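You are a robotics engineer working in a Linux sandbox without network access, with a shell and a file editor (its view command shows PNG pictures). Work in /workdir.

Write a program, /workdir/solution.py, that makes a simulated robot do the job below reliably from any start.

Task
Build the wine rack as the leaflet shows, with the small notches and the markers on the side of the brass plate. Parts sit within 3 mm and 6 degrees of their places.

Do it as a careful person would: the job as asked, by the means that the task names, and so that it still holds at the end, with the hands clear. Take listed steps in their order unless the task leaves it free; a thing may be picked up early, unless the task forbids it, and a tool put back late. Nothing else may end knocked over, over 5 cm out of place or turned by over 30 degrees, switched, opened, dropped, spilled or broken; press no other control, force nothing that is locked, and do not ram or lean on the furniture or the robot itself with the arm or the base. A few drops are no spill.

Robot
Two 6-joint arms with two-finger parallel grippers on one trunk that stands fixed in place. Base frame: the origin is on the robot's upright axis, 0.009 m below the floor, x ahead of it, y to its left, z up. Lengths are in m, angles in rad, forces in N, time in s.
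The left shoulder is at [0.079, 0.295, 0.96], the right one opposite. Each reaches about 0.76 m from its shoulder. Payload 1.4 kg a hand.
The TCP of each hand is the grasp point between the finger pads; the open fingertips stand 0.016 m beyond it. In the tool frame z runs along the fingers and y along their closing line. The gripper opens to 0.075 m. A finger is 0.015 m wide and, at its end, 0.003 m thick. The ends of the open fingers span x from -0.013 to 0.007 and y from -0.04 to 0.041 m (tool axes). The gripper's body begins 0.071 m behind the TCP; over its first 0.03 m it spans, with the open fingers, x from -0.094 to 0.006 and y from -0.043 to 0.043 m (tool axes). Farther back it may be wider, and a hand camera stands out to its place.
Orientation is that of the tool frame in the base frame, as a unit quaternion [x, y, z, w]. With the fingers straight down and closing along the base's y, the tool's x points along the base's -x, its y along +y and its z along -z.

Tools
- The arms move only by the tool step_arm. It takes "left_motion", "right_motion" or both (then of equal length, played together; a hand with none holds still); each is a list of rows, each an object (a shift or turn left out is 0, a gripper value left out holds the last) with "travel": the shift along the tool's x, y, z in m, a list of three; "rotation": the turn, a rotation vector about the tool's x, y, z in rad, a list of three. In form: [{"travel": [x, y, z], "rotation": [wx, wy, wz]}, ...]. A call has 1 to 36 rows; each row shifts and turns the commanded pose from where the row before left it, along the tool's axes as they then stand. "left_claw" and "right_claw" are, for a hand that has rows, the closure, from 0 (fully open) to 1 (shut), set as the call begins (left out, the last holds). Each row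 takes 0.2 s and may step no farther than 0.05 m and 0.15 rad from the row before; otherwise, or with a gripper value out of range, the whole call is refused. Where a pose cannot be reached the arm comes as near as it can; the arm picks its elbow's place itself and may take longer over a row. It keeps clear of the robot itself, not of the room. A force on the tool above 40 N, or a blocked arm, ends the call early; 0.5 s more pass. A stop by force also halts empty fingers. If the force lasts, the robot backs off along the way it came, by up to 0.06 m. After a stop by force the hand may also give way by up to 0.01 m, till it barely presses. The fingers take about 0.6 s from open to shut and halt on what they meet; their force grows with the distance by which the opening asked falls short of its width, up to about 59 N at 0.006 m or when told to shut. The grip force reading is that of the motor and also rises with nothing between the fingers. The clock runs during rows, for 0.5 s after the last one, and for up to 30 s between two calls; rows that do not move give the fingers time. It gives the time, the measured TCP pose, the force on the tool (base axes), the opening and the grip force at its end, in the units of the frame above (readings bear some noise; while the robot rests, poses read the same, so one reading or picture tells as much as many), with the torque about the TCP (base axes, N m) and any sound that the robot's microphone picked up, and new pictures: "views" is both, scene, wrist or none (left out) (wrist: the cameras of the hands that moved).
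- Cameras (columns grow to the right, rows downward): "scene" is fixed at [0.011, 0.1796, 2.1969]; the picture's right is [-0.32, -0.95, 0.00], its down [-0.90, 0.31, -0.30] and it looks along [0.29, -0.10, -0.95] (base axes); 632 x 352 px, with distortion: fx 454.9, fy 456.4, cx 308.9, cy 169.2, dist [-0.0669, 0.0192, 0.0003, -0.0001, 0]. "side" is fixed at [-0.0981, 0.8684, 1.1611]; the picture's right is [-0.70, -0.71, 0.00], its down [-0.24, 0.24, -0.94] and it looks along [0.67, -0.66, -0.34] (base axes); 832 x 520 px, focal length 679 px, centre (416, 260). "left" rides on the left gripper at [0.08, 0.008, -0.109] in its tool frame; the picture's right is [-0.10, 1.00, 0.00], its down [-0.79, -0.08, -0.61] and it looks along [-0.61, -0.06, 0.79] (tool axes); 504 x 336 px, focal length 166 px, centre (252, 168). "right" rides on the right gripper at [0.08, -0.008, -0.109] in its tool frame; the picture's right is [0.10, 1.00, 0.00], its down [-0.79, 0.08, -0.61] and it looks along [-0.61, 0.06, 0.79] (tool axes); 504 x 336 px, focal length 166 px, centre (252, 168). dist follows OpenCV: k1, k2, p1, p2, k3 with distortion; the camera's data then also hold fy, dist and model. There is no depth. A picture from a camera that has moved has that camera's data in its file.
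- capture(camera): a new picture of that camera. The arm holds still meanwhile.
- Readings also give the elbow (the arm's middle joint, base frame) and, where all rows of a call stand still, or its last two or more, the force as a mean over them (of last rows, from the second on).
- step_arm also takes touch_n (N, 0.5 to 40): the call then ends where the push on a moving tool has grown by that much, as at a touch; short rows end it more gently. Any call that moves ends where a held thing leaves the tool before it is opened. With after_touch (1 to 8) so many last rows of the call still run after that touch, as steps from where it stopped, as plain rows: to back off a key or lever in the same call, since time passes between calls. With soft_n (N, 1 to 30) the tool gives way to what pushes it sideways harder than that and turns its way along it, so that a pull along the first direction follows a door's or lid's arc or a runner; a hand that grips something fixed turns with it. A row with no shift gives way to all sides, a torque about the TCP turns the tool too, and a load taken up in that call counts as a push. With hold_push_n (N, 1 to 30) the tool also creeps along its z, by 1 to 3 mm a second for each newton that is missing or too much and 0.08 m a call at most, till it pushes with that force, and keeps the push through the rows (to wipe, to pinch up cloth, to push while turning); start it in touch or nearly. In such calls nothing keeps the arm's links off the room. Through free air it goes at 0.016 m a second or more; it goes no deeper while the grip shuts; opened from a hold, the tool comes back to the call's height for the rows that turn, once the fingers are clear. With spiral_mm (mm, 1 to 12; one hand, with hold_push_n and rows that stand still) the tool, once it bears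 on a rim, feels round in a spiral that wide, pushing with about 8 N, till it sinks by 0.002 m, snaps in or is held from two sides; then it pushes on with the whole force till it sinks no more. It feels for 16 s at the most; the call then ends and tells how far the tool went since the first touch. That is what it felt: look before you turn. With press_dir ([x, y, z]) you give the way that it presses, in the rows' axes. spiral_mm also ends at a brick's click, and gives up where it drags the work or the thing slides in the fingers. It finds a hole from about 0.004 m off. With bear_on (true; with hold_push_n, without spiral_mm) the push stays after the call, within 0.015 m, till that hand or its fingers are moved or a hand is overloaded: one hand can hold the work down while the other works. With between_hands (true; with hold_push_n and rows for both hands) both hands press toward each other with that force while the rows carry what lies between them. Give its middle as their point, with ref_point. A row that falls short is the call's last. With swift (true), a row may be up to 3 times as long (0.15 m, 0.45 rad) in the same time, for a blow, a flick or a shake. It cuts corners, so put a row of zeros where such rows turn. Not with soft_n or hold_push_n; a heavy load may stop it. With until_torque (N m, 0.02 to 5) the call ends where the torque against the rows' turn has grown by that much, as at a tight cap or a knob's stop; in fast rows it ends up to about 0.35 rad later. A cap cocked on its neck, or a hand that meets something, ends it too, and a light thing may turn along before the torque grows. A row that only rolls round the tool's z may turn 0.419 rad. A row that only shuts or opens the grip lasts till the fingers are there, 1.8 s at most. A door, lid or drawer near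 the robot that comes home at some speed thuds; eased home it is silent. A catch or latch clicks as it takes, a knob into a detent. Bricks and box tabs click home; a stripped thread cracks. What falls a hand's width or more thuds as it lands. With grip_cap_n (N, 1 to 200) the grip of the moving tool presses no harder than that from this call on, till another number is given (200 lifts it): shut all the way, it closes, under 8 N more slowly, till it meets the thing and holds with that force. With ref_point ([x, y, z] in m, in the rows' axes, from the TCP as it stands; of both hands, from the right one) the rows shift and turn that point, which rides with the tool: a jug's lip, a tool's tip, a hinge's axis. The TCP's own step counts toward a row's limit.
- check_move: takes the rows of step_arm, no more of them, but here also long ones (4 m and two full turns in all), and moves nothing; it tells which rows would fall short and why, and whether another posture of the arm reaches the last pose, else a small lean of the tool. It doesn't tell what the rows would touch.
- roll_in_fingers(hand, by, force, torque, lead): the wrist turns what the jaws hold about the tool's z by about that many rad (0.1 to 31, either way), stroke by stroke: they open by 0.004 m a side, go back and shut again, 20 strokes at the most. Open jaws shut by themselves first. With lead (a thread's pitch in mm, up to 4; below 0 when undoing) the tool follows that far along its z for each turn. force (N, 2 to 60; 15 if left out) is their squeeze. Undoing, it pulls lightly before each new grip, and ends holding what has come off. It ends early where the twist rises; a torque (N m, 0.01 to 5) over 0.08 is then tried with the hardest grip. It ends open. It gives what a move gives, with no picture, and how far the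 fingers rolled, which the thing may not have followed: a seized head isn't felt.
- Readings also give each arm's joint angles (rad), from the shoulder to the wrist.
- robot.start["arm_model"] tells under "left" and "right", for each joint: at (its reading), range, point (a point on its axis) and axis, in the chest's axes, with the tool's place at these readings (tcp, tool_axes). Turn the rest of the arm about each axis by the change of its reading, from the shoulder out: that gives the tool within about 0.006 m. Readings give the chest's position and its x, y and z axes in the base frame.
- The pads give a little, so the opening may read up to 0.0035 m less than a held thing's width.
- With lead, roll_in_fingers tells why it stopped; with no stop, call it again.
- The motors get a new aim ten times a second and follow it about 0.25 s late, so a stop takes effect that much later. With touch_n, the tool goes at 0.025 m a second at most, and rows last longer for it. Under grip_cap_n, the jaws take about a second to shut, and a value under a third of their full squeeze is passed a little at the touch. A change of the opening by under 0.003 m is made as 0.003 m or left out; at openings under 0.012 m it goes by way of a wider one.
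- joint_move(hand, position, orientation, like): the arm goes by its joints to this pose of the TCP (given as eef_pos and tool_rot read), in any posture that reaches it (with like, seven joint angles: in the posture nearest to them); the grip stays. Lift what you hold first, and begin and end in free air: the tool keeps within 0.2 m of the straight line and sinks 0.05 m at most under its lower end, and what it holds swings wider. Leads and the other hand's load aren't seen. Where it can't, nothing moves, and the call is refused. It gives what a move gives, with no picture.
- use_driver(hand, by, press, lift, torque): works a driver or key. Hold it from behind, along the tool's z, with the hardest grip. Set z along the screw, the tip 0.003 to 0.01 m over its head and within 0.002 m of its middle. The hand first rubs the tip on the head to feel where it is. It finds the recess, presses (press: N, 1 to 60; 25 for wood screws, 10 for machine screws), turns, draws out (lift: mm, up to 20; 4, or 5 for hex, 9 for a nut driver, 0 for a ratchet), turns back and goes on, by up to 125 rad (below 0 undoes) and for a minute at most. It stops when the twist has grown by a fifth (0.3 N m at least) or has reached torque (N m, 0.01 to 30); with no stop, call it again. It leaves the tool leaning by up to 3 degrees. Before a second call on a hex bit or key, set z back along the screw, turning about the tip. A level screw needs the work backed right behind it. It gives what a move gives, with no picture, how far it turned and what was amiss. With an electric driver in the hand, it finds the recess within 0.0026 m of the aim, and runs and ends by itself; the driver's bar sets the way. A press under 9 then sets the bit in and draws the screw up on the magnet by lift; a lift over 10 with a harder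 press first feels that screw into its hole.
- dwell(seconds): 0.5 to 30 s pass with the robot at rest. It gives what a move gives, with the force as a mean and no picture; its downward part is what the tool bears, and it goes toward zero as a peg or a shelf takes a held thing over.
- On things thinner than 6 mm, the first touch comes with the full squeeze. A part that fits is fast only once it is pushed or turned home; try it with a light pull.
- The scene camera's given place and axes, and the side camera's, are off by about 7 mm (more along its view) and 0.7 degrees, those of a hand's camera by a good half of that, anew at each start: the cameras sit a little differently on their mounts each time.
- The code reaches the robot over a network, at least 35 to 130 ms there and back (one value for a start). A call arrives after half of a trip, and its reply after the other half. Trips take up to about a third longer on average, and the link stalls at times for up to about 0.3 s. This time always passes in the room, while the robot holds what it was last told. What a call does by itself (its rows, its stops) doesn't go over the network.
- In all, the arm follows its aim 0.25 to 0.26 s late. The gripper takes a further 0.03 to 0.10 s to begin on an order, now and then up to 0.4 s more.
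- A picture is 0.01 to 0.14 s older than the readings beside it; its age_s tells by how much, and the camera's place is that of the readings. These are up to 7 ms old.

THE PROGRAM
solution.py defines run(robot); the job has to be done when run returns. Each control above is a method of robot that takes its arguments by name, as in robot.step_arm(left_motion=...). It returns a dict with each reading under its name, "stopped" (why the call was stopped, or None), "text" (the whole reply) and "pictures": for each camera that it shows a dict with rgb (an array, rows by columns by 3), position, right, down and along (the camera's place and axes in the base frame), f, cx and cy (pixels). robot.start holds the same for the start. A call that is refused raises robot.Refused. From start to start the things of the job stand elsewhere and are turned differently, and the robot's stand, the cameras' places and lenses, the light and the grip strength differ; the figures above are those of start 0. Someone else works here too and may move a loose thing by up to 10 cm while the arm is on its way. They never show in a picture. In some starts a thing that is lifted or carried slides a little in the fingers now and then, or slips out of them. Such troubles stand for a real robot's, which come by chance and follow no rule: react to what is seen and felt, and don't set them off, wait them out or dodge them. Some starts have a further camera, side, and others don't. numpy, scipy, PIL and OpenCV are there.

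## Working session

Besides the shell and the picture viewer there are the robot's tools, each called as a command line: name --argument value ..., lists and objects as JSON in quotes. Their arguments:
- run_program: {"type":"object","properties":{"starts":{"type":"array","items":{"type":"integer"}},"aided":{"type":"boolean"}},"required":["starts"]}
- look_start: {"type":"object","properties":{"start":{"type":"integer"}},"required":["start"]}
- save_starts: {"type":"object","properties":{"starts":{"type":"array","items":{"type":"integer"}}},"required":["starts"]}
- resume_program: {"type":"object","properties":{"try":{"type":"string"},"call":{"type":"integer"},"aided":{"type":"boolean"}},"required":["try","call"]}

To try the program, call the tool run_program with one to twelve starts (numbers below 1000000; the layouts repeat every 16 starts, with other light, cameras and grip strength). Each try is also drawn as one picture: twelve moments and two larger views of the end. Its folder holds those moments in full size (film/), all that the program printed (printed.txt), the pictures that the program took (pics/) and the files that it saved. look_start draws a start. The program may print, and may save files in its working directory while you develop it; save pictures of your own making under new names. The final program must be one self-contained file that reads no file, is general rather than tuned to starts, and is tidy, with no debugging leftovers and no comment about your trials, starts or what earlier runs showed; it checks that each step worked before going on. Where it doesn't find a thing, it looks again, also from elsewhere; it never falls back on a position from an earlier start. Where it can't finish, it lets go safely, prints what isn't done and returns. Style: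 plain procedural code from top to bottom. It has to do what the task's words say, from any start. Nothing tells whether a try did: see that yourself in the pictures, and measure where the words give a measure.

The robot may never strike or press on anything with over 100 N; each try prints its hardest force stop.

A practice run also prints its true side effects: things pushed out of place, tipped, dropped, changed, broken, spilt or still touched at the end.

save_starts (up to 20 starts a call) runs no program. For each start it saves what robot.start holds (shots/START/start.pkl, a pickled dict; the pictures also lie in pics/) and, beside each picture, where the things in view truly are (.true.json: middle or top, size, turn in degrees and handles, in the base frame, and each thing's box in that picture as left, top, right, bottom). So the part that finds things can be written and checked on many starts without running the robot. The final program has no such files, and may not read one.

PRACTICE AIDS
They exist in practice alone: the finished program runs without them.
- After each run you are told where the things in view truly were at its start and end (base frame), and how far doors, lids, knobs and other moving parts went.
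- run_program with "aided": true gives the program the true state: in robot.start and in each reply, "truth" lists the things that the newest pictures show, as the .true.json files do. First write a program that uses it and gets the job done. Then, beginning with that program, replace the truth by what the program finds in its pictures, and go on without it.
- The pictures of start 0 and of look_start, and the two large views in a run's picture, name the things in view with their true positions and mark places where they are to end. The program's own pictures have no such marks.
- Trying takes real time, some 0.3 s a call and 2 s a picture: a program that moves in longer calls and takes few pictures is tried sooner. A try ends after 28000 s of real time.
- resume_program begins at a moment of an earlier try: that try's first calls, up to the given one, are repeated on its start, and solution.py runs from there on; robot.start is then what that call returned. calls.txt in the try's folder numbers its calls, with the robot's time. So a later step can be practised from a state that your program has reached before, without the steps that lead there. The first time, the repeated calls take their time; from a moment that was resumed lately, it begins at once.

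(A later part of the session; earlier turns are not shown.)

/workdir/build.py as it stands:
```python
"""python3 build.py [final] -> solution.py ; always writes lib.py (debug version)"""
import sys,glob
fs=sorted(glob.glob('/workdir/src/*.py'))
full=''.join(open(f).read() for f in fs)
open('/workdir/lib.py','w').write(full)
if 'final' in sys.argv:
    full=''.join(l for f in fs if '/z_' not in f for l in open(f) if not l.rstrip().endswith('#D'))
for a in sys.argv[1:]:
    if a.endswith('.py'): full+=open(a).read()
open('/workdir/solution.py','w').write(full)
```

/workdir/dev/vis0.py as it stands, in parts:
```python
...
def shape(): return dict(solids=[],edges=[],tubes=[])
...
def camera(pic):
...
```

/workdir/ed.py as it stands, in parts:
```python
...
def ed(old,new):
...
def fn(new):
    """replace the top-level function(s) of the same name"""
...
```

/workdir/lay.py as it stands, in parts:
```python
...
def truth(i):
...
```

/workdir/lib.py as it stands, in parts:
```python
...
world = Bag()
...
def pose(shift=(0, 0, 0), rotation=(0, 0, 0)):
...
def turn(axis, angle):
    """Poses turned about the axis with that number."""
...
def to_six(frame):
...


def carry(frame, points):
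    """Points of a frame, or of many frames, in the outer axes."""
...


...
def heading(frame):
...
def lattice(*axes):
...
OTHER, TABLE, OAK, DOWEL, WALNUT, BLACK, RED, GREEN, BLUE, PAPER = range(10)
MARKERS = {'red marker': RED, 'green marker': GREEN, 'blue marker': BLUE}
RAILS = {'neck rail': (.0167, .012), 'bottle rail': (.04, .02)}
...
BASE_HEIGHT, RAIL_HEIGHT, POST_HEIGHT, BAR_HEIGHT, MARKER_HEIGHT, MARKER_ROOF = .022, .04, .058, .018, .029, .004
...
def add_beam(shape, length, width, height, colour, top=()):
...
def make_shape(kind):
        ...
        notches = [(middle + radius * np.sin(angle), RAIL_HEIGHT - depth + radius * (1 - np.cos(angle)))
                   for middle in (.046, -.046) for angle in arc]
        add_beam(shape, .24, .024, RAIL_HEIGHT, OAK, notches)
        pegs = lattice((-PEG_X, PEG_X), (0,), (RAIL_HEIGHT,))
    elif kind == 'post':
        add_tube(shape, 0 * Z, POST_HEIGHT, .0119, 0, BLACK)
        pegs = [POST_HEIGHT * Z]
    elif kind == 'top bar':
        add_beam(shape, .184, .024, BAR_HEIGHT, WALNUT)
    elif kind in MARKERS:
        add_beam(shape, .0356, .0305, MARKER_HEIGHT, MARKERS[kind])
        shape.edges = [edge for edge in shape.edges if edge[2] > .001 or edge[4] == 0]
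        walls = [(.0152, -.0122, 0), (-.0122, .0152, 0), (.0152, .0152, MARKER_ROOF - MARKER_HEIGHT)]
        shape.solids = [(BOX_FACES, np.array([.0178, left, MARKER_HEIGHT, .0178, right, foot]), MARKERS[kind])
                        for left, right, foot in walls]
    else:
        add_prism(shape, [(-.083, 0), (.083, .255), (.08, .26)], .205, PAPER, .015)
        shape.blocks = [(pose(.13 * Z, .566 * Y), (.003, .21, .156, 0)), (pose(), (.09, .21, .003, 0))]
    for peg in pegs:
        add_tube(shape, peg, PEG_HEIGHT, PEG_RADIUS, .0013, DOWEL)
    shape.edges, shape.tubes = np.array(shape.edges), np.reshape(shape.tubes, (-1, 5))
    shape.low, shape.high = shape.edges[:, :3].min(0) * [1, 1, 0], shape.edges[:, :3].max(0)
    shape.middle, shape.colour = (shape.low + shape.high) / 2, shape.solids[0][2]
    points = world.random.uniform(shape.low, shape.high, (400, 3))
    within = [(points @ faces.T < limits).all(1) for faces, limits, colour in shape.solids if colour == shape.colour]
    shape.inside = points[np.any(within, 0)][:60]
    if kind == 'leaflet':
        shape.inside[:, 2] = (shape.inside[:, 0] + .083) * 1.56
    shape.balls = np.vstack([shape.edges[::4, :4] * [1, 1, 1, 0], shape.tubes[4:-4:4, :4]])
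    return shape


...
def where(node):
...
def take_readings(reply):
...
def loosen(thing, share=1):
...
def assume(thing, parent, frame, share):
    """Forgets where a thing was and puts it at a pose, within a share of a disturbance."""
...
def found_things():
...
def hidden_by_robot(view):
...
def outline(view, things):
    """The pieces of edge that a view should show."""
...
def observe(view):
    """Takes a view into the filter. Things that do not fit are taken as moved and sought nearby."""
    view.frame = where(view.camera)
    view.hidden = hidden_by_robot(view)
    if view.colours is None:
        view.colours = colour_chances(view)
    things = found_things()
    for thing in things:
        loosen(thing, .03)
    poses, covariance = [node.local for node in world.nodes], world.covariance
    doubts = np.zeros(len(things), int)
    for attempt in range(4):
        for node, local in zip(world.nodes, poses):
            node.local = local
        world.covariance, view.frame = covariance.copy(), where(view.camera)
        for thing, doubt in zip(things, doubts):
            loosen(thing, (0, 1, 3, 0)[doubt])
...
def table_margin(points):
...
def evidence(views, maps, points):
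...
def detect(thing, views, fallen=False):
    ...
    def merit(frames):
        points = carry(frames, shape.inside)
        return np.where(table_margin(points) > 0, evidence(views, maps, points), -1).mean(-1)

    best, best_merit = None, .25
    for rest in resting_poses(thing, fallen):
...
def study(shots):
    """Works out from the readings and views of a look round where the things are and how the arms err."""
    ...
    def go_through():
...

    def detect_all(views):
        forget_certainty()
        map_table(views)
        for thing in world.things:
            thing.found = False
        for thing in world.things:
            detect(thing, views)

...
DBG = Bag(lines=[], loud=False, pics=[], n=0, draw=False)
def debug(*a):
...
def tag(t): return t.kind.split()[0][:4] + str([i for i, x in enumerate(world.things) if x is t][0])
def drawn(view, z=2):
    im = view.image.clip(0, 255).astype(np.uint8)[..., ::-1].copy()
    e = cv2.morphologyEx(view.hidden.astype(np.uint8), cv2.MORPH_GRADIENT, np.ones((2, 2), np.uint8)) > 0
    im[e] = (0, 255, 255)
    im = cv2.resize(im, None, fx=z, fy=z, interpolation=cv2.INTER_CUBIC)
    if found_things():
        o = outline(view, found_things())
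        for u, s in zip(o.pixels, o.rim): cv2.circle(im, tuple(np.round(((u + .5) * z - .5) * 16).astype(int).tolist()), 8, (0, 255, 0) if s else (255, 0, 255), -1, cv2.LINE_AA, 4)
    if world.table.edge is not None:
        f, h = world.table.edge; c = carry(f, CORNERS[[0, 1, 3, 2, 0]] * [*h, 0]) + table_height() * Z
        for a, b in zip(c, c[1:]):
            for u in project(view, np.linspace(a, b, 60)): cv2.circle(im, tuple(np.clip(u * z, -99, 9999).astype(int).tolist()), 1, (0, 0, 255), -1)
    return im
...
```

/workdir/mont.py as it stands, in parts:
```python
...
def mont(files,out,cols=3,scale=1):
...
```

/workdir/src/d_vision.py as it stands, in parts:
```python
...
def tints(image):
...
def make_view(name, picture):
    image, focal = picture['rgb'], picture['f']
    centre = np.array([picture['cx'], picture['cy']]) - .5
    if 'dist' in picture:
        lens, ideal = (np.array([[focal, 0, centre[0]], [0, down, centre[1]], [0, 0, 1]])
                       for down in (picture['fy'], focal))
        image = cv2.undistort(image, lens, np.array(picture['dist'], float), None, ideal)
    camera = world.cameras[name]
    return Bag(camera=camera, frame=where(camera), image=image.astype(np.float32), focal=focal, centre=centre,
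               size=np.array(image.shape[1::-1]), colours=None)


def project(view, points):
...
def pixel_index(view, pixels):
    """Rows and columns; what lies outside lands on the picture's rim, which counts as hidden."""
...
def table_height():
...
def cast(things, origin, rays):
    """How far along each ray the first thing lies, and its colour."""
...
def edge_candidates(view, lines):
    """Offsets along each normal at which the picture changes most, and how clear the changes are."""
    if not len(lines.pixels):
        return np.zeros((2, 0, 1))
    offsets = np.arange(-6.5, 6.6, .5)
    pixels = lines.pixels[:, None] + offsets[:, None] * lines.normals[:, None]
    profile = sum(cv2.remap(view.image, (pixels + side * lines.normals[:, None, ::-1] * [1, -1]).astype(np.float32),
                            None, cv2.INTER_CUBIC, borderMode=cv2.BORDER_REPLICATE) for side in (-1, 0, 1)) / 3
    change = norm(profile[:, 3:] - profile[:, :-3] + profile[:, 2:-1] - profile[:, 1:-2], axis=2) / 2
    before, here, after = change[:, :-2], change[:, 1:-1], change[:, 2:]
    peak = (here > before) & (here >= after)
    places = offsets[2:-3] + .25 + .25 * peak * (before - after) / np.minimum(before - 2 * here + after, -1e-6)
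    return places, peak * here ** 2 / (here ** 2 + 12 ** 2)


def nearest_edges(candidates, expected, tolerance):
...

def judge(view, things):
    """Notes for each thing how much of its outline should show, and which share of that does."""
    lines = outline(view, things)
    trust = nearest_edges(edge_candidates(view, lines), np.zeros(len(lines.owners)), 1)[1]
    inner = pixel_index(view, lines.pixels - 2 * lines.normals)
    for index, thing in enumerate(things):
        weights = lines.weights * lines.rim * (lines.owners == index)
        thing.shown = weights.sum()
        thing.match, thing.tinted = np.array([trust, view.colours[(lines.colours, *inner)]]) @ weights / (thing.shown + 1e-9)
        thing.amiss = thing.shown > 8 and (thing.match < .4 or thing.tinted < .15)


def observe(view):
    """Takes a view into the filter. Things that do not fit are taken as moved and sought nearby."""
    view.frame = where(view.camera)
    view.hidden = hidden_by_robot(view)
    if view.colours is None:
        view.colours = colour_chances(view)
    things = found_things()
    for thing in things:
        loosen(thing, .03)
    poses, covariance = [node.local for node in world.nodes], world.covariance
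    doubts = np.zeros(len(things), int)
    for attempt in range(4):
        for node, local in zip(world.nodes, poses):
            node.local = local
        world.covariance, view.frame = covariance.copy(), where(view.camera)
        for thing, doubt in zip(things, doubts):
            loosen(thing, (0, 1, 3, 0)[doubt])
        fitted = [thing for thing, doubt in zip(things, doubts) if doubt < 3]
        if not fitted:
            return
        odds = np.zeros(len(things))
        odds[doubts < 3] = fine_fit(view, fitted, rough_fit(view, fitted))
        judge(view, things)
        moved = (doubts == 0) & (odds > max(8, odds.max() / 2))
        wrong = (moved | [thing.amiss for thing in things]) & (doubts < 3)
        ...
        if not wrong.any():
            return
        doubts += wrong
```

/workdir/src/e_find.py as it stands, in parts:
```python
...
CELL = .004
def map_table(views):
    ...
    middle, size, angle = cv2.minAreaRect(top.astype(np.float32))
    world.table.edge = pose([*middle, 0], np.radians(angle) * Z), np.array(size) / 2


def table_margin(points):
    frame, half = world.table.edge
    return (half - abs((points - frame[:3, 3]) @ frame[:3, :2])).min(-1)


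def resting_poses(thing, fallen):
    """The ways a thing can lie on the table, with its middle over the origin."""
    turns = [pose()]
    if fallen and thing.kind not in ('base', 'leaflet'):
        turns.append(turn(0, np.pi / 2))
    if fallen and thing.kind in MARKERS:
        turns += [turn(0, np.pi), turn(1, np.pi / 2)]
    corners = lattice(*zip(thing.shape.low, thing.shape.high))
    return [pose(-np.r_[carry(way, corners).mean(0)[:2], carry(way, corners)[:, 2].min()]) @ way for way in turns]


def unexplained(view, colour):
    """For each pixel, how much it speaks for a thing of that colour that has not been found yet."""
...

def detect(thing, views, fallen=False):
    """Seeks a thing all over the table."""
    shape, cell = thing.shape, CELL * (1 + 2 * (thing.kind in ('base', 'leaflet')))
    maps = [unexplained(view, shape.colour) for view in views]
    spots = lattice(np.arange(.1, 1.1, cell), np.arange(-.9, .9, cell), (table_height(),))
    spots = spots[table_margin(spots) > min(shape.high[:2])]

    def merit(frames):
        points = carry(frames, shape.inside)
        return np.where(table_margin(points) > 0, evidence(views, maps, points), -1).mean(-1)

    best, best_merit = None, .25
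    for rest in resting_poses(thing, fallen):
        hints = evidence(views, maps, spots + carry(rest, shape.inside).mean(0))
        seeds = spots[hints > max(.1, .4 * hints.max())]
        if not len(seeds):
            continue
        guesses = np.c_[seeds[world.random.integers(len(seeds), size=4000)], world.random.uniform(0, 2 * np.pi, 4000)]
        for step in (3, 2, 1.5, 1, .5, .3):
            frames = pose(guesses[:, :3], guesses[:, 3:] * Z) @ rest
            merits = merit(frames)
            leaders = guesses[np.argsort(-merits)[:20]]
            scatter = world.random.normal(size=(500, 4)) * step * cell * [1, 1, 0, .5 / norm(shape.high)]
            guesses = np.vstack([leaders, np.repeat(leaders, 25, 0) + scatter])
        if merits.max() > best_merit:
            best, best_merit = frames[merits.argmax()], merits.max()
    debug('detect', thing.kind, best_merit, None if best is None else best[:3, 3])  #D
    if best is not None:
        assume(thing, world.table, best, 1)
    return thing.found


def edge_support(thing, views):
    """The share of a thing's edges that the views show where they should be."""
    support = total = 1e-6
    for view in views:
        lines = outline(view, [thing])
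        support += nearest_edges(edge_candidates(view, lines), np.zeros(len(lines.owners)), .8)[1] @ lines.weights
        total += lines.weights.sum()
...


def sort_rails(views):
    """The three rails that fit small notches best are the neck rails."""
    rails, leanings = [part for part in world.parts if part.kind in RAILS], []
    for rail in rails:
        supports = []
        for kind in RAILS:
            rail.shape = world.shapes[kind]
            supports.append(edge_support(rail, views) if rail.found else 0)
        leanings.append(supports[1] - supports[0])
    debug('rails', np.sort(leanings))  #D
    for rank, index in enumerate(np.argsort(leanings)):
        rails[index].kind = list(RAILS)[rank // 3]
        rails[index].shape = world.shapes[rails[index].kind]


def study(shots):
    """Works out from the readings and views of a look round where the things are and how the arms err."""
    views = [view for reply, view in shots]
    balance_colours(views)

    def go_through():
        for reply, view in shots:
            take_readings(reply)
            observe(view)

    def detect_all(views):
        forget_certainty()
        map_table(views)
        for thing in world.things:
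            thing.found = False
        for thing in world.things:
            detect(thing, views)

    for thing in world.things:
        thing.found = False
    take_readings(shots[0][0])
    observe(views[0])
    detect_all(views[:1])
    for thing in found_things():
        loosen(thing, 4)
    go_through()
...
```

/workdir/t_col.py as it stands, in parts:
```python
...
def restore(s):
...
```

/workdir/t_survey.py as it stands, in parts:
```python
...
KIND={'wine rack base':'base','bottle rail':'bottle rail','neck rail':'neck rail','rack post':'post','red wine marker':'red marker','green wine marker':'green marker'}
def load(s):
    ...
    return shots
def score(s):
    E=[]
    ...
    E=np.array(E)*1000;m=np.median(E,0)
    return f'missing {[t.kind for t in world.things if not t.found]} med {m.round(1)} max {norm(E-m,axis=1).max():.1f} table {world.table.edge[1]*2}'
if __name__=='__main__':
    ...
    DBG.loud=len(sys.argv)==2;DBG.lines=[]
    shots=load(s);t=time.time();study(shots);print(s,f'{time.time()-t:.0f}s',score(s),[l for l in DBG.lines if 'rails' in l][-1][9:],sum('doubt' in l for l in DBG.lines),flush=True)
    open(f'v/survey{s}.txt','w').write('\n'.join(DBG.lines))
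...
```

```bash
cd /workdir && python3 - <<'EOF'
from ed import *
ed("""    return Bag(camera=camera, frame=where(camera), image=image.astype(np.float32), focal=focal, centre=centre,
               size=np.array(image.shape[1::-1]), colours=None)""","""    image = image.astype(np.float32)
    return Bag(camera=camera, frame=where(camera), image=image, light=(image / 100) ** 2.2, focal=focal,
               centre=centre, size=np.array(image.shape[1::-1]), colours=None)""")
ed("cv2.remap(view.image, (pixels","cv2.remap(view.light, (pixels")
ed("""np.minimum(before - 2 * here + after, -1e-6)
    return places, peak * here ** 2 / (here ** 2 + 12 ** 2)""","""np.minimum(before - 2 * here + after, -1e-9)
    contrast = here / (abs(profile[:, 2:-3] + profile[:, 3:-2]).mean(2) / 2 + .02) ** .55
    return places, peak * contrast ** 2 / (contrast ** 2 + .25 ** 2)""")
fn('''
def sort_rails(views):
    """The three rails that fit small notches best are the neck rails."""
    rails, leanings = [part for part in world.parts if part.kind in RAILS], []
    for rail in rails:
        supports = []
        for kind in RAILS:
            rail.shape = world.shapes[kind]
            supports.append(edge_support(rail, views) if rail.found else 0)
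        leanings.append(supports[1] - supports[0])
    debug('rails', np.sort(leanings))  #D
    for rank, index in enumerate(np.argsort(leanings)):
        rails[index].kind = list(RAILS)[rank // 3]
        rails[index].shape = world.shapes[rails[index].kind]


def square_up(marker, views, fallen=False):
    """A marker is nearly a cube, so only its edges tell how it is turned."""
    middle = carry(where(marker), marker.shape.middle)[0] * [1, 1, 0] + table_height() * Z

    def support(frame):
        marker.local = inv(where(world.table)) @ frame
        return edge_support(marker, views)

    best = max((pose(middle, angle * Z) @ rest for rest in resting_poses(marker, fallen)
                for angle in np.arange(0, np.pi * (2 - abs(rest[2, 2])), np.pi / 12)), key=support)
    assume(marker, world.table, best, .5)


def plate_spots(side):
    """Points where the brass plate would be on one long edge of the base."""
    return carry(where(world.base), lattice(np.linspace(-.028, .028, 15), (side * .1,), (.007, .011, .015)))


def visible_pixels(view, points, normal):
    """How many pixels a square centimetre of surface at each point fills."""
    rays = points - view.frame[:3, 3]
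    clear = (cast(found_things(), view.frame[:3, 3], rays)[0] > .999) & ~view.hidden[pixel_index(view, project(view, points))]
    return clear * 1e-4 * view.focal ** 2 * np.maximum(-rays @ normal, 0) / norm(rays, axis=1) ** 3


def brass_votes(view):
    """Pixels that speak for the plate being on the base's -y side, less those that speak for +y."""
    votes = 0
    for side in (-1, 1):
        spots = plate_spots(side)
        tint = tints(view.image)[pixel_index(view, project(view, spots))] - view.camera.table_tint
        brassy = np.clip((-.08 - tint[:, 0] - tint[:, 1]) / .15, -1, 1)
        votes -= side * 8 * (brassy * visible_pixels(view, spots, side * where(world.base)[:3, 1])).mean()
    return votes
''')
ed("""    detect_all(views)
    sort_rails(views)
""","""    detect_all(views)
    sort_rails(views)
    for thing in found_things():
        if thing.kind in MARKERS:
            square_up(thing, views)
""")
ed("add_beam(shape, .184, .024, BAR_HEIGHT, WALNUT)","add_beam(shape, .184, .024, BAR_HEIGHT, WALNUT)")
EOF
python3 - <<'EOF'
s=open('/workdir/t_survey.py').read()
s=s.replace("""    return f'missing""","""    yaw=[round((np.degrees(heading(where(x)))-t['yaw']+90)%180-90) for t in truth(s) for x in found_things() if x.kind==KIND[t['name']] and x.kind in MARKERS]
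    b=[t for t in truth(s) if 'base' in t['name']][0];br=np.array([brass_votes(v) for r,v in shots])*np.sign(np.cos(heading(where(world.base))-np.radians(b['yaw'])))
    return f'yaw {yaw} brass {br.sum():.0f} {br.min():.0f} missing""").replace(" table {world.table.edge[1]*2}","").replace("[-1][9:]","[-1][26:42]")
open('/workdir/t_survey.py','w').write(s)
EOF
python3 build.py; (python3 t_survey.py 16 17 18 19 20 21 22 23 > v/o1.txt 2>&1 & python3 t_survey.py 24 25 26 27 28 29 30 31 > v/o2.txt 2>&1; wait; cat v/o1.txt v/o2.txt); python3 t_geo.py
```

```text
added square_up
added plate_spots
added visible_pixels
added brass_votes
16 21s yaw [-1, 0] brass 271 0 missing [] med [-13.7  -0.   -3.1] max 1.2  -0.0505  0.0612 4
17 23s yaw [-1, -1] brass 189 -10 missing [] med [-4.5 -1.1  0.9] max 3.5  -0.0604  0.0639 10
18 22s yaw [-1, 0] brass 255 -1 missing [] med [0.4 6.9 2.8] max 2.8  -0.0493  0.0339 10
19 34s yaw [0, 1] brass 190 -9 missing [] med [-10.6   2.1  -0.1] max 3.9  -0.088   0.0426 15
20 34s yaw [1, 0] brass 222 -0 missing [] med [-4.3  0.5  1. ] max 1.2  -0.0811  0.066  25
21 25s yaw [1, 1] brass 193 -13 missing [] med [-3.9  4.6  4.3] max 2.4  -0.0884  0.0633 16
22 28s yaw [0, -1] brass 149 -10 missing [] med [10.4  4.   2.9] max 2.6  -0.0495  0.0158 14
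23 26s yaw [-2, 0] brass 222 -0 missing [] med [1.5 1.  4.2] max 3.5  -0.0679  0.0685 21
24 31s yaw [0, 0] brass 164 0 missing [] med [-2.2 -0.3  2.1] max 1.5  -0.091   0.0784 26
25 21s yaw [0, 0] brass 140 -9 missing [] med [0.4 2.9 5.3] max 2.0  -0.0788  0.0191 10
26 24s yaw [-2, 0] brass 154 -8 missing [] med [-0.5  1.   5.8] max 52.6  -0.0737  0.014  12
27 19s yaw [-1, 1] brass 258 -12 missing [] med [ 1.7  5.7 -1.1] max 2.1  -0.0656  0.0421 2
28 29s yaw [-1, 0] brass 158 -11 missing [] med [-0.9 -1.4  0.7] max 2.0  -0.0525  0.059  33
29 31s yaw [0, 0] brass 241 -2 missing [] med [1.3 0.7 0.4] max 2.0  -0.0741  0.0665 31
30 23s yaw [-1, 0] brass 235 -7 missing [] med [-2.5  5.5  0.2] max 3.0  -0.0921  0.0703 9
31 42s yaw [-1, -2] brass 149 -9 missing [] med [-1.1  2.2  1.1] max 4.0  -0.0725  0.0221 41
['leaflet'] [ 9.87 -0.28 -0.76  1.67  0.6 ] [11.63  5.81  1.66 24.57  0.08]
['top bar'] [-0.15 -0.18  0.82 -1.57  0.8 ] [0.62 0.43 1.24 1.31 0.03]
['red marker', 'green marker', 'blue marker'] [-0.24 -0.03 -1.82  2.76  0.77] [0.54 0.46 1.54 4.24 0.03]
['base'] [-0.35 -1.53 -1.95  0.23  0.78] [0.27 1.82 0.72 0.69 0.01]
['post'] [-0.24 -0.3  -0.41 -0.35  0.78] [0.54 0.41 1.43 2.03 0.04]
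['neck rail', 'bottle rail'] [-0.57 -0.57 -1.49 -1.63  0.78] [0.85 0.28 1.04 0.88 0.04]
```

```bash
cd /workdir && grep -v detect v/survey31.txt | cut -c5-170 | tail -n 32; grep "detect leaf" v/survey3[01].txt; grep "detect post" v/survey26.txt | tail -n 8
```

```text
  doubt 0 ['red18 o-3 s10 m0.31 t0.00', 'gree19 o-2 s12 m0.31 t0.00', 'blue20 o-4 s16 m0.56 t0.03']
  doubt 1 ['red18 o1 s10 m0.38 t0.01', 'gree19 o1 s12 m0.46 t0.00', 'blue20 o2 s14 m0.54 t0.03']
  doubt 2 ['red18 o2 s15 m0.43 t0.03', 'gree19 o0 s11 m0.51 t0.01', 'blue20 o0 s15 m0.53 t0.01']
  doubt 0 ['post10 o1 s13 m0.54 t0.00', 'post12 o-2 s9 m0.49 t0.00', 'post14 o-1 s12 m0.53 t0.05', 'gree19 o19 s25 m0.77 t0.38', 'blue20 o33 s33 m0.76 t0.72']
  doubt 1 ['base0 o20 s117 m0.72 t0.71', 'neck4 o-5 s50 m0.38 t0.27', 'bott6 o10 s59 m0.82 t0.56', 'post10 o1 s14 m0.62 t0.02', 'post11 o-1 s12 m0.59 t0.13', 'post12 
  doubt 0 ['base0 o21 s105 m0.77 t0.43', 'bott6 o12 s48 m0.79 t0.61']
rails [-0.0087 -0.0039  0.0079  0.0085  0.014   0.0242]
  doubt 0 ['bott7 o16 s106 m0.71 t0.74', 'post14 o-2 s24 m0.55 t0.01']
  doubt 1 ['post11 o-3 s25 m0.50 t0.01']
  doubt 2 ['post10 o-4 s22 m0.45 t0.05']
  doubt 3 ['post10 o-1 s25 m0.53 t0.06']
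  doubt 0 ['top9 o26 s56 m0.81 t0.87']
  doubt 1 ['bott7 o8 s57 m0.84 t0.57']
  doubt 0 ['bott6 o19 s144 m0.81 t0.76']
  doubt 0 ['top8 o10 s37 m0.82 t0.73']
  doubt 0 ['bott7 o9 s79 m0.84 t0.63']
  doubt 1 ['gree19 o28 s43 m0.80 t0.59']
  doubt 0 ['leaf1 o-1 s12 m0.38 t0.77', 'neck5 o14 s51 m0.68 t0.60', 'top8 o16 s88 m0.82 t0.83']
  doubt 0 ['neck5 o16 s33 m0.77 t0.64']
  doubt 0 ['leaf1 o-2 s29 m0.36 t0.28', 'post13 o-1 s10 m0.36 t0.57']
  doubt 1 ['leaf1 o2 s30 m0.35 t0.34']
  doubt 0 ['base0 o29 s119 m0.72 t0.68', 'post10 o-3 s9 m0.62 t0.14']
  doubt 1 ['gree19 o9 s26 m0.81 t0.40']
  doubt 0 ['base0 o12 s111 m0.77 t0.46']
rails [-0.033  -0.0081 -0.0074  0.0443  0.0476  0.0677]
  doubt 0 ['post14 o8 s12 m0.56 t0.21']
  doubt 0 ['post14 o13 s35 m0.52 t0.12', 'post15 o9 s32 m0.61 t0.25']
  doubt 0 ['leaf1 o-3 s15 m0.40 t0.60']
  doubt 0 ['leaf1 o-0 s26 m0.37 t0.32', 'post14 o13 s24 m0.71 t0.43']
  doubt 1 ['leaf1 o1 s28 m0.39 t0.39']
  doubt 2 ['leaf1 o2 s15 m0.38 t0.79']
rails [-0.0857 -0.0831 -0.0725  0.0221  0.0473  0.0495]
v/survey30.txt:[0] detect leaflet 0.3677 [0.7318 0.0329 0.74  ]
v/survey30.txt:[0] detect leaflet 0.7915 [0.808  0.1216 0.7368]
v/survey31.txt:[0] detect leaflet 0.7417 [0.7878 0.1135 0.74  ]
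v/survey31.txt:[0] detect leaflet 0.7512 [0.7901 0.1138 0.753 ]
[0] detect post 0.5957 [ 0.3033 -0.1277  0.7467]
[0] detect post 0.5893 [ 0.3413 -0.2314  0.7467]
[0] detect post 0.6074 [ 0.4303 -0.1677  0.7467]
[0] detect post 0.5543 [ 0.3509 -0.0925  0.7467]
[0] detect post 0.4845 [0.5781 0.219  0.7467]
[0] detect post 0.4516 [0.408  0.24   0.7467]
[0] detect post 0.3981 [0.3307 0.1917 0.7467]
[0] detect post 0.3659 [0.7466 0.4822 0.7467]
```

```bash
cd /workdir && python3 - <<'EOF'
from ed import *
ed("""    shape.inside = points[np.any(within, 0)][:60]
    if kind == 'leaflet':
        shape.inside[:, 2] = (shape.inside[:, 0] + .083) * 1.56
""","""    shape.inside, shape.outside = points[np.any(within, 0)][:60], np.zeros((0, 3))
    if kind == 'leaflet':
        border = shape.edges[shape.edges[:, 2] > .02][::3, :3] - shape.middle
        shape.inside = shape.middle + .92 * (shape.edges[::3, :3] - shape.middle)
        shape.outside = shape.middle + 1.08 * border
""")
ed("""        points = carry(frames, shape.inside)
        return np.where(table_margin(points) > 0, evidence(views, maps, points), -1).mean(-1)
""","""        points = carry(frames, shape.inside)
        spill = np.maximum(evidence(views, maps, carry(frames, shape.outside)), 0).sum(-1) / len(shape.inside)
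        return np.where(table_margin(points) > 0, evidence(views, maps, points), -1).mean(-1) - spill
""")
ed("""    things = found_things()
    for thing in things:
        loosen(thing, .03)""","""    things = [thing for thing in found_things() if thing.kind != 'leaflet']
    for thing in things:
        loosen(thing, .03)""")
ed("""    for thing in found_things():
        loosen(thing, 4)
    go_through()
""","""    shots = shots[:1] + sorted(shots[1:], key=lambda shot: -expected_outline(*shot))
    go_through()
""")
ed("""    def detect_all(views):""","""    def expected_outline(reply, view):
        take_readings(reply)
        view.hidden = hidden_by_robot(view)
        return sum(outline(view, [thing]).weights.sum() ** .5 for thing in found_things())

    def detect_all(views):""")
EOF
python3 build.py; cat > t_s2.py <<'EOF'
from t_survey import *
import lib
ims=[];ob=lib.observe
def o2(v):
    ob(v);T=[t for t in found_things() if hasattr(t,'shown')]
    if T:
        ims.append(drawn(v));w=np.array([t.shown for t in T]);print(len(ims),int(w.sum()),(w@[[t.match,t.tinted] for t in T]/w.sum()).round(2),sum('doubt' in l for l in DBG.lines),end=' | ')
lib.observe=o2
s=int(sys.argv[1]);study(load(s));print(score(s));mont([ims[int(i)-1] for i in sys.argv[2:]],'v/a.png',2,.9)
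EOF
python3 t_s2.py 31 1 2 3 4
```

```text
1 635 [0.8  0.81] 0 | 2 774 [0.78 0.62] 1 | 3 715 [0.75 0.57] 4 | 4 644 [0.76 0.64] 5 | 5 630 [0.82 0.76] 7 | 6 549 [0.83 0.76] 7 | 7 346 [0.74 0.66] 11 | 8 481 [0.82 0.84] 11 | 9 284 [0.71 0.61] 11 | 10 306 [0.82 0.74] 11 | 11 113 [0.58 0.45] 15 | 12 689 [0.79 0.81] 15 | 13 830 [0.83 0.7 ] 16 | 14 713 [0.77 0.6 ] 17 | 15 641 [0.78 0.65] 17 | 16 626 [0.82 0.77] 17 | 17 540 [0.83 0.76] 17 | 18 329 [0.76 0.68] 17 | 19 466 [0.83 0.85] 17 | 20 292 [0.7  0.61] 17 | 21 303 [0.84 0.77] 17 | 22 97 [0.63 0.48] 19 | 23 681 [0.82 0.8 ] 22 | 24 952 [0.83 0.71] 22 | 25 783 [0.8  0.65] 23 | 26 795 [0.8  0.69] 23 | 27 547 [0.82 0.78] 23 | 28 646 [0.84 0.77] 23 | 29 416 [0.79 0.69] 23 | 30 531 [0.84 0.86] 23 | 31 259 [0.8  0.76] 23 | 32 313 [0.84 0.77] 23 | 33 46 [0.8  0.75] 23 | Traceback (most recent call last):
  File "/workdir/t_s2.py", line 9, in <module>
    s=int(sys.argv[1]);study(load(s));print(score(s));mont([ims[int(i)-1] for i in sys.argv[2:]],'v/a.png',2,.9)
                                            ~~~~~^^^
  File "/workdir/t_survey.py", line 21, in score
    b=[t for t in truth(s) if 'base' in t['name']][0];br=np.array([brass_votes(v) for r,v in shots])*np.sign(np.cos(heading(where(world.base))-np.radians(b['yaw'])))
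                                                                                             ^^^^^
NameError: name 'shots' is not defined
```

```bash
cd /workdir && python3 - <<'EOF'
from ed import *
fn('''
def edge_presence(view, lines):
    places, clarity = edge_candidates(view, lines)
    return (clarity * np.exp(-places ** 2 / 1.5)).max(1)
''' if 0 else '''
def judge(view, things):
    """Notes for each thing how much of its outline should show, and how well edges and colours bear it out."""
    lines = outline(view, things)
    signs = np.array([edge_presence(view, lines),
                      view.colours[(lines.colours, *pixel_index(view, lines.pixels - 2.5 * lines.normals))]])
    for index, thing in enumerate(things):
        weights = lines.weights * lines.rim * (lines.owners == index)
        thing.shown = weights.sum()
        thing.match, thing.tinted = signs @ weights / (thing.shown + 1e-9)
        thing.amiss = thing.shown > 10 and thing.match + thing.tinted < .6


def edge_presence(view, lines):
    places, clarity = edge_candidates(view, lines)
    return (clarity * np.exp(-places ** 2 / 1.5)).max(1)
''')
ed("nearest_edges(edge_candidates(view, lines), np.zeros(len(lines.owners)), .8)[1] @","edge_presence(view, lines) @")
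EOF
python3 - <<'EOF'
s=open('/workdir/t_survey.py').read()
s=s.replace("def score(s):","def score(s,shots):").replace("score(s),","score(s,shots),")
s=s.replace("    return f'yaw","""    f,h=world.table.edge;f=f@turn(2,0 if h[0]<h[1] else np.pi/2);f=f if f[0,0]>0 else f@turn(2,np.pi);lf=to_six(inv(f)@where(world.things[1]))[[0,1,5]].round(3)
    return f'leaf {lf} yaw""")
open('/workdir/t_survey.py','w').write(s)
EOF
python3 build.py; (python3 t_survey.py 16 17 18 19 20 21 22 23 > v/o1.txt 2>&1 & python3 t_survey.py 24 25 26 27 28 29 30 31 > v/o2.txt 2>&1; wait; cat v/o1.txt v/o2.txt); python3 t_geo.py
cat > t_j.py <<'EOF'
from t_col import *
D=[]
for s in range(16,32,2):
    shots=restore(s)
    for r,v in shots:
        T=world.things[2:];old=[t.local for t in T]
        for sh in (0,1):
            if sh:
                for t in T: a=world.random.uniform(0,7);t.local=t.local@pose([.012*np.cos(a),.012*np.sin(a),0]) if t.kind=='post' or t.kind in MARKERS else t.local@pose([0,.012,0])
            judge(v,T);D+=[(sh,t.shape.colour,t.shown,t.match,t.tinted) for t in T if t.shown>10]
        for t,o in zip(T,old): t.local=o
D=np.array(D)
for c in (2,4,5,6,7,8):
    for sh in (0,1):
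        d=D[(D[:,0]==sh)&(D[:,1]==c)];print(c,sh,np.percentile(np.c_[d[:,3:],d[:,3]+d[:,4]],[1,10,50] if not sh else [50,90,99],axis=0).T.round(2).tolist())
EOF
python3 t_j.py
```

```text
added edge_presence
16 24s leaf [ 0.188  0.107 -3.135] yaw [0, 0] brass 261 0 missing [] med [-5.8  5.3 -1.1] max 3.7  -0.1397  0.1189 4
17 23s leaf [0.158 0.012 2.917] yaw [-1, 0] brass 188 -9 missing [] med [-1.9 -1.1  2. ] max 2.8  -0.1367  0.1505 9
18 24s leaf [ 0.164  0.055 -2.83 ] yaw [-1, 1] brass 246 -2 missing [] med [1.  6.1 3.3] max 2.9  -0.1199  0.0748 2
19 25s leaf [ 0.176 -0.016  0.057] yaw [0, 1] brass 180 -9 missing [] med [-0.   2.   1.7] max 2.9  -0.119   0.098  15
20 25s leaf [ 0.196 -0.034  0.097] yaw [0, 0] brass 230 0 missing [] med [-1.8 -0.2  1.7] max 1.1  -0.124   0.1363 12
21 27s leaf [ 0.167 -0.06  -0.214] yaw [1, -1] brass 208 -6 missing [] med [0.7 4.7 3.7] max 1.8  -0.1647  0.1089 7
22 21s leaf [ 0.16  -0.033 -0.056] yaw [0, 0] brass 230 0 missing [] med [-3.   5.  -0.6] max 3.0  -0.0969  0.0722 7
23 23s leaf [ 0.232 -0.064 -3.116] yaw [0, -1] brass 211 -7 missing [] med [1.2 0.9 3.7] max 3.8  -0.1478  0.1276 10
24 26s leaf [0.194 0.018 0.09 ] yaw [0, 1] brass 205 -0 missing [] med [ 3.7 -1.   3.3] max 59.9  -0.1344  0.1454 7
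25 19s leaf [ 0.191  0.058 -2.968] yaw [0, 1] brass 170 -5 missing [] med [-1.5  3.2  5.6] max 1.1  -0.1737  0.1294 0
26 22s leaf [ 0.196  0.087 -3.12 ] yaw [0, 0] brass 157 -8 missing [] med [-1.3  1.1  5.5] max 2.2  -0.1335  0.1197 0
27 20s leaf [ 0.161 -0.016 -0.22 ] yaw [-2, 0] brass 244 -10 missing [] med [ 1.4  5.2 -1.6] max 2.5  -0.0687  0.0636 0
28 27s leaf [ 0.198 -0.006  0.031] yaw [-1, 0] brass 148 -11 missing [] med [-0.5 -0.3  1.6] max 2.1  -0.1482  0.1056 8
29 24s leaf [0.168 0.074 3.125] yaw [0, 0] brass 237 -2 missing [] med [2.5 1.3 0.3] max 1.9  -0.1406  0.1438 4
30 24s leaf [0.186 0.005 3.081] yaw [0, 1] brass 225 -8 missing [] med [-1.5  5.2  1. ] max 3.6  -0.1484  0.1127 8
31 42s leaf [ 0.115 -0.038 -3.069] yaw [-1, -1] brass 84 -8 missing [] med [-7.4  2.6  2.1] max 1.0  -0.1124  0.0634 38
['leaflet'] [-16.89   0.83   1.73   5.4    0.69] [ 83.3    3.07   5.82 124.7    0.15]
['top bar'] [ 0.29  0.1   0.3  -1.94  0.8 ] [0.62 0.35 1.66 1.66 0.03]
['red marker', 'green marker', 'blue marker'] [ 0.01  0.02 -0.42  0.14  0.79] [0.43 0.47 0.77 1.72 0.04]
['base'] [-0.91 -0.87 -0.48  1.39  0.8 ] [0.44 0.45 0.68 0.83 0.01]
['post'] [-0.22 -0.1  -0.56  0.75  0.79] [0.39 0.26 1.04 1.16 0.03]
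['neck rail', 'bottle rail'] [-0.03 -0.42 -0.73 -0.92  0.79] [0.4  0.4  1.07 1.01 0.04]
2 0 [[0.19, 0.46, 0.73], [0.11, 0.59, 0.82], [0.43, 1.08, 1.53]]
2 1 [[0.27, 0.49, 0.65], [0.51, 0.76, 0.88], [0.79, 1.17, 1.45]]
4 0 [[0.19, 0.46, 0.72], [0.0, 0.56, 0.83], [0.45, 1.1, 1.53]]
4 1 [[0.22, 0.4, 0.51], [0.47, 0.75, 0.93], [0.68, 1.03, 1.32]]
5 0 [[0.19, 0.43, 0.78], [0.02, 0.39, 0.76], [0.25, 0.82, 1.54]]
5 1 [[0.24, 0.42, 0.69], [0.29, 0.57, 0.78], [0.52, 1.0, 1.37]]
6 0 [[0.17, 0.46, 0.76], [0.4, 0.52, 0.74], [0.58, 1.07, 1.51]]
6 1 [[0.23, 0.45, 0.62], [0.42, 0.68, 0.86], [0.66, 1.08, 1.44]]
7 0 [[0.23, 0.36, 0.65], [0.29, 0.59, 0.81], [0.54, 1.14, 1.44]]
7 1 [[0.2, 0.38, 0.57], [0.46, 0.58, 0.77], [0.67, 0.87, 1.31]]
8 0 [[0.15, 0.35, 0.67], [0.27, 0.64, 0.78], [0.46, 1.11, 1.42]]
8 1 [[0.24, 0.38, 0.46], [0.44, 0.68, 0.84], [0.68, 0.99, 1.26]]
```

```bash
cd /workdir && grep "detect leaf" v/survey{16,17,19,31}.txt; python3 -c "
import cv2,numpy as np
a=cv2.imread('v/s16.png');b=cv2.imread('v/s31.png');h=a.shape[0]//4;w=a.shape[1]//3
cv2.imwrite('v/a.png',cv2.resize(np.vstack([a[:h],b[:h]]),None,fx=.75,fy=.75,interpolation=cv2.INTER_AREA))"; grep -v detect v/survey24.txt | tail -n 5 | cut -c1-200;grep "detect post" v/survey24.txt | tail -n 3
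```

```text
v/survey16.txt:[0] detect leaflet 0.5891 [0.7578 0.3127 0.74  ]
v/survey16.txt:[0] detect leaflet 0.4114 [0.795  0.32   0.7297]
v/survey17.txt:[0] detect leaflet 0.5425 [0.7844 0.0967 0.74  ]
v/survey17.txt:[0] detect leaflet 0.4206 [0.7896 0.0987 0.7376]
v/survey19.txt:[0] detect leaflet 0.649 [0.7569 0.0432 0.74  ]
v/survey19.txt:[0] detect leaflet 0.5166 [0.759  0.0438 0.743 ]
v/survey31.txt:[0] detect leaflet 0.5417 [0.6536 0.1189 0.74  ]
v/survey31.txt:[0] detect leaflet 0.5223 [0.663  0.1087 0.7504]
[0]   doubt 0 ['post15 o-3 s12 m0.02 t0.01']
[0]   doubt 0 ['post15 o-2 s36 m0.11 t0.03']
[0] rails [-0.0675 -0.0285 -0.0104  0.0521  0.0944  0.1055]
[0] rails [-0.1701 -0.1139 -0.1018  0.0957  0.1493  0.1829]
[0] rails [-0.1777 -0.1613 -0.1344  0.1454  0.192   0.2117]
[0] detect post 0.4978 [0.3176 0.3062 0.7456]
[0] detect post 0.4183 [ 0.1646 -0.3082  0.7456]
[0] detect post 0.4166 [0.3989 0.4095 0.7456]
```

View /workdir/v/a.png

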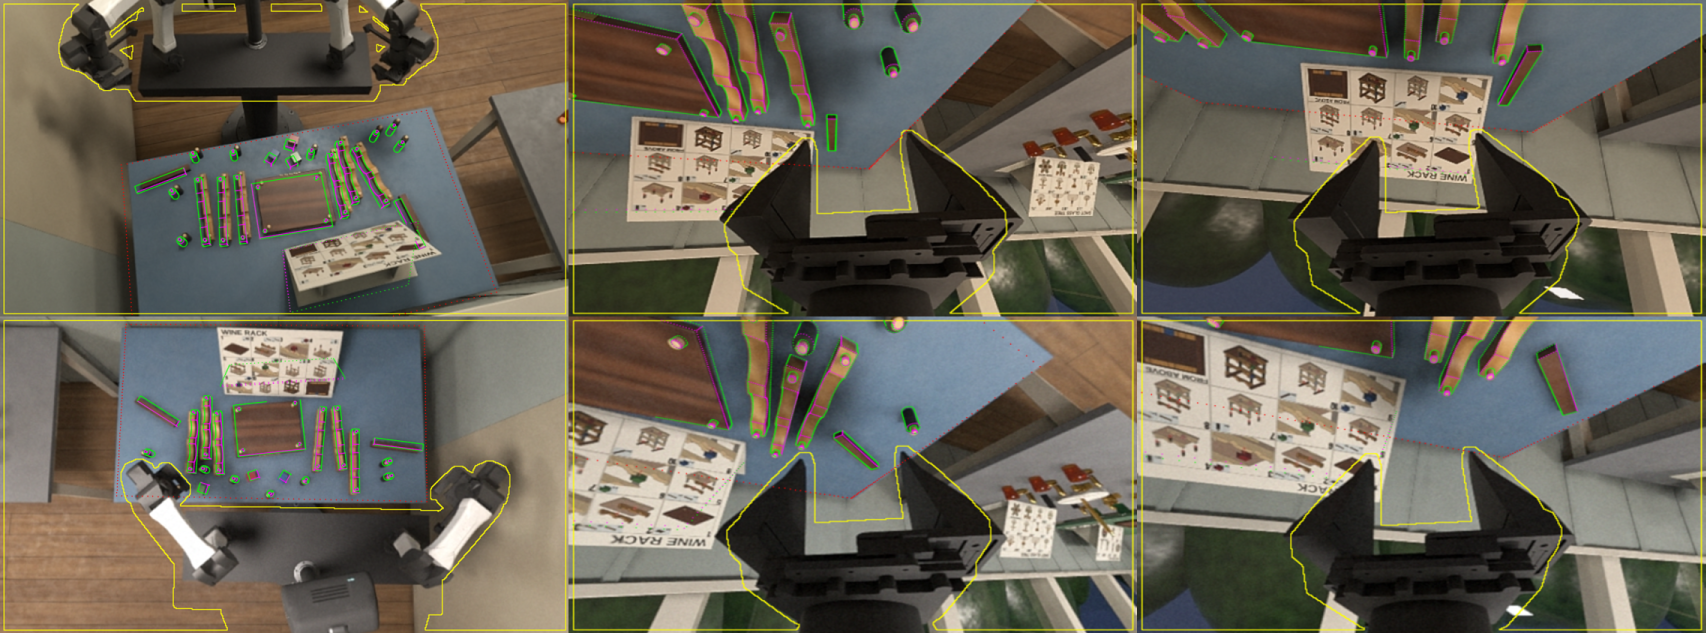

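```bash
cd /workdir && python3 - <<'EOF'
from ed import *
ed("""    shape.inside, shape.outside = points[np.any(within, 0)][:60], np.zeros((0, 3))
    if kind == 'leaflet':
        border = shape.edges[shape.edges[:, 2] > .02][::3, :3] - shape.middle
        shape.inside = shape.middle + .92 * (shape.edges[::3, :3] - shape.middle)
        shape.outside = shape.middle + 1.08 * border
""","""    shape.inside = points[np.any(within, 0)][:60]
    if kind == 'leaflet':
        shape.inside = shape.middle + .94 * (shape.edges[::3, :3] - shape.middle)
""")
fn('''
def detect(thing, views, fallen=False):
    """Seeks a thing all over the table: its colour has to fill its shape, and end around it."""
    shape, cell = thing.shape, CELL * (1 + 2 * (thing.kind in ('base', 'leaflet')))
    maps = [unexplained(view, shape.colour) for view in up_to_date(views)]
    spots = table_spots(cell, min(shape.high[:2]))
    best, best_merit = None, .2
    for rest in resting_poses(thing, fallen):
        hints = evidence(views, maps, spots + carry(rest, shape.inside).mean(0))
        seeds = spots[hints > max(.1, .3 * hints.max())]
        if not len(seeds):
            continue
        ring = np.clip(1.3 * turn(2, np.arange(16) * np.pi / 8)[:, :3, 0], -1, 1)
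        ring *= carry(rest, shape.edges[:, :3]).max(0) + .014
        swing = .9 if thing.kind == 'leaflet' else np.pi
        guesses = np.c_[seeds[world.random.integers(len(seeds), size=4000)], world.random.uniform(-swing, swing, 4000)]
        for step in (3, 2, 1.5, 1, .5, .3):
            frames = pose(guesses[:, :3], guesses[:, 3:] * Z)
            inside = carry(frames @ rest, shape.inside)
            merits = np.where(table_margin(inside) > 0, evidence(views, maps, inside), -1).mean(1)
            merits -= .7 * np.maximum(evidence(views, maps, carry(frames, ring)) + .1, 0).mean(1)
            leaders = guesses[np.argsort(-merits)[:20]]
            scatter = world.random.normal(size=(500, 4)) * step * cell * [1, 1, 0, .5 / norm(shape.high)]
            guesses = np.vstack([leaders, np.repeat(leaders, 25, 0) + scatter])
        if merits.max() > best_merit:
            best, best_merit = frames[merits.argmax()] @ rest, merits.max()
    debug('detect', thing.kind, best_merit, None if best is None else to_six(best))  #D
    if best is not None:
        assume(thing, world.table, best, 1)
        if thing.kind in MARKERS:
            square_up(thing, views, fallen)
    return thing.found
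''')
fn('''
def table_margin(points):
    frame, half = where(world.table) @ world.table.edge[0], world.table.edge[1]
    return (half - abs((points - frame[:3, 3]) @ frame[:3, :2])).min(-1)


def table_spots(spacing, margin):
    spots = lattice(np.arange(.1, 1.1, spacing), np.arange(-.9, .9, spacing), (table_height(),))
    return spots[table_margin(spots) > margin]


def up_to_date(views):
    """Earlier views keep their place against the table when the estimate of the table shifts."""
    for view in views:
        view.frame = where(world.table) @ view.from_table
    return views
''')
ed("world.table.edge = pose([*middle, 0], np.radians(angle) * Z),","world.table.edge = inv(where(world.table)) @ pose([*middle, 0], np.radians(angle) * Z),")
ed("""    votes = 0
    for view in views:
        index""","""    votes = 0
    for view in up_to_date(views):
        index""")
ed("""    support = total = 1e-6
    for view in views:""","""    support = total = 1e-6
    for view in up_to_date(views):""")
ed("""    for thing in found_things():
        if thing.kind in MARKERS:
            square_up(thing, views)
""","")
ed("""        if not fitted:
            return
""","""        if not fitted:
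            break
""")
ed("""            return
        doubts += wrong
""","""            break
        doubts += wrong
    view.from_table = inv(where(world.table)) @ view.frame
""")
ed("f, h = world.table.edge; c","f, h = world.table.edge; f = where(world.table) @ f; f[2, 3] = 0; c")
ed("def drawn(view, z=2):\n","def drawn(view, z=2):\n    up_to_date([view])\n")
EOF
sed -i 's/    shots=restore(s)$/    shots=restore(s);up_to_date([v for r,v in shots])/' t_geo.py t_j.py; sed -i 's/^    E=\[\]$/    E=[];up_to_date([v for r,v in shots])/' t_survey.py
python3 build.py; (python3 t_survey.py 16 17 18 19 20 21 22 23 > v/o1.txt 2>&1 & python3 t_survey.py 24 25 26 27 28 29 30 31 > v/o2.txt 2>&1; wait; cat v/o1.txt v/o2.txt); python3 t_geo.py; python3 t_j.py | head -6
```

```text
added table_spots
added up_to_date
16 20s leaf [0.149 0.117 0.048] yaw [0, 0] brass 275 0 missing [] med [-5.7  5.3 -1.3] max 3.7  -0.1564  0.1864 0
17 23s leaf [ 0.179  0.009 -0.039] yaw [-1, -1] brass 195 -9 missing [] med [-2.2 -1.   1.9] max 3.0  -0.1357  0.1593 7
18 25s leaf [0.153 0.06  0.14 ] yaw [-1, 1] brass 260 -0 missing [] med [0.6 6.5 3.1] max 2.9  -0.1384  0.098  5
19 28s leaf [ 0.18  -0.006  0.062] yaw [0, 1] brass 188 -9 missing [] med [-0.2  1.7  0.8] max 2.8  -0.1882  0.1322 8
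20 23s leaf [ 0.205 -0.024  0.085] yaw [0, 0] brass 220 -0 missing [] med [-2.  -0.2  1.5] max 1.1  -0.1607  0.1477 0
21 28s leaf [ 0.17  -0.058 -0.214] yaw [0, -1] brass 207 -8 missing [] med [-0.5  4.8  3.9] max 1.8  -0.1995  0.1414 17
22 21s leaf [ 0.156 -0.028 -0.054] yaw [0, 0] brass 245 -0 missing [] med [-3.   5.1 -0.9] max 3.1  -0.1589  0.1144 6
23 24s leaf [ 0.177 -0.038 -0.054] yaw [0, 0] brass 228 -0 missing [] med [0.8 0.9 3.8] max 3.8  -0.1605  0.151  6
24 24s leaf [ 0.184 -0.004  0.085] yaw [0, 1] brass 198 -0 missing [] med [ 3.3 -1.   3.2] max 59.8  -0.1591  0.1669 3
25 26s leaf [ 0.207  0.049 -0.047] yaw [0, 1] brass 170 -5 missing [] med [-1.1  3.2  5.5] max 1.1  -0.1908  0.1513 14
26 21s leaf [ 0.185  0.088 -0.068] yaw [0, 0] brass 158 -8 missing [] med [-1.2  1.4  5.2] max 2.0  -0.1458  0.1275 0
27 20s leaf [ 0.169  0.002 -0.226] yaw [-1, 0] brass 259 -9 missing [] med [ 1.1  5.6 -1.2] max 2.7  -0.104   0.1318 0
28 26s leaf [0.207 0.005 0.022] yaw [-1, 0] brass 147 -11 missing [] med [-0.5 -0.1  1. ] max 2.2  -0.1706  0.1212 4
29 21s leaf [ 0.14   0.058 -0.005] yaw [0, 0] brass 238 -2 missing [] med [2.2 1.2 0.1] max 1.8  -0.1568  0.161  0
30 25s leaf [ 0.194 -0.019 -0.057] yaw [0, 1] brass 216 -8 missing [] med [-1.5  5.3  0.7] max 3.4  -0.1926  0.1473 12
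31 40s leaf [ 0.158 -0.049 -0.021] yaw [78, -1] brass 155 -8 missing [] med [-6.4  2.   0.6] max 1.5  -0.1451  0.1649 34
['leaflet'] [-12.63   1.6    4.9    3.53   0.83] [1.81 2.36 0.41 0.35 0.01]
['top bar'] [ 0.22 -0.04  1.15 -1.24  0.84] [0.85 0.26 0.51 0.56 0.01]
['red marker', 'green marker', 'blue marker'] [ 0.01 -0.02 -0.13  0.21  0.83] [0.34 0.38 0.46 1.35 0.02]
['base'] [-0.43 -0.75 -0.3   1.8   0.82] [0.31 0.32 0.08 0.15 0.01]
['post'] [-0.1  -0.08 -0.3   1.05  0.82] [0.33 0.18 0.64 0.41 0.02]
['neck rail', 'bottle rail'] [-0.08 -0.41 -0.23 -0.39  0.83] [0.43 0.23 0.29 0.42 0.02]
2 0 [[0.54, 0.66, 0.78], [0.55, 0.7, 0.84], [1.21, 1.44, 1.61]]
2 1 [[0.28, 0.46, 0.64], [0.5, 0.74, 0.86], [0.8, 1.11, 1.38]]
4 0 [[0.47, 0.63, 0.79], [0.51, 0.64, 0.88], [1.12, 1.4, 1.62]]
4 1 [[0.23, 0.39, 0.52], [0.48, 0.75, 0.93], [0.69, 1.04, 1.39]]
5 0 [[0.65, 0.74, 0.84], [0.3, 0.48, 0.76], [1.06, 1.25, 1.61]]
5 1 [[0.24, 0.44, 0.65], [0.29, 0.57, 0.77], [0.52, 0.94, 1.37]]
```

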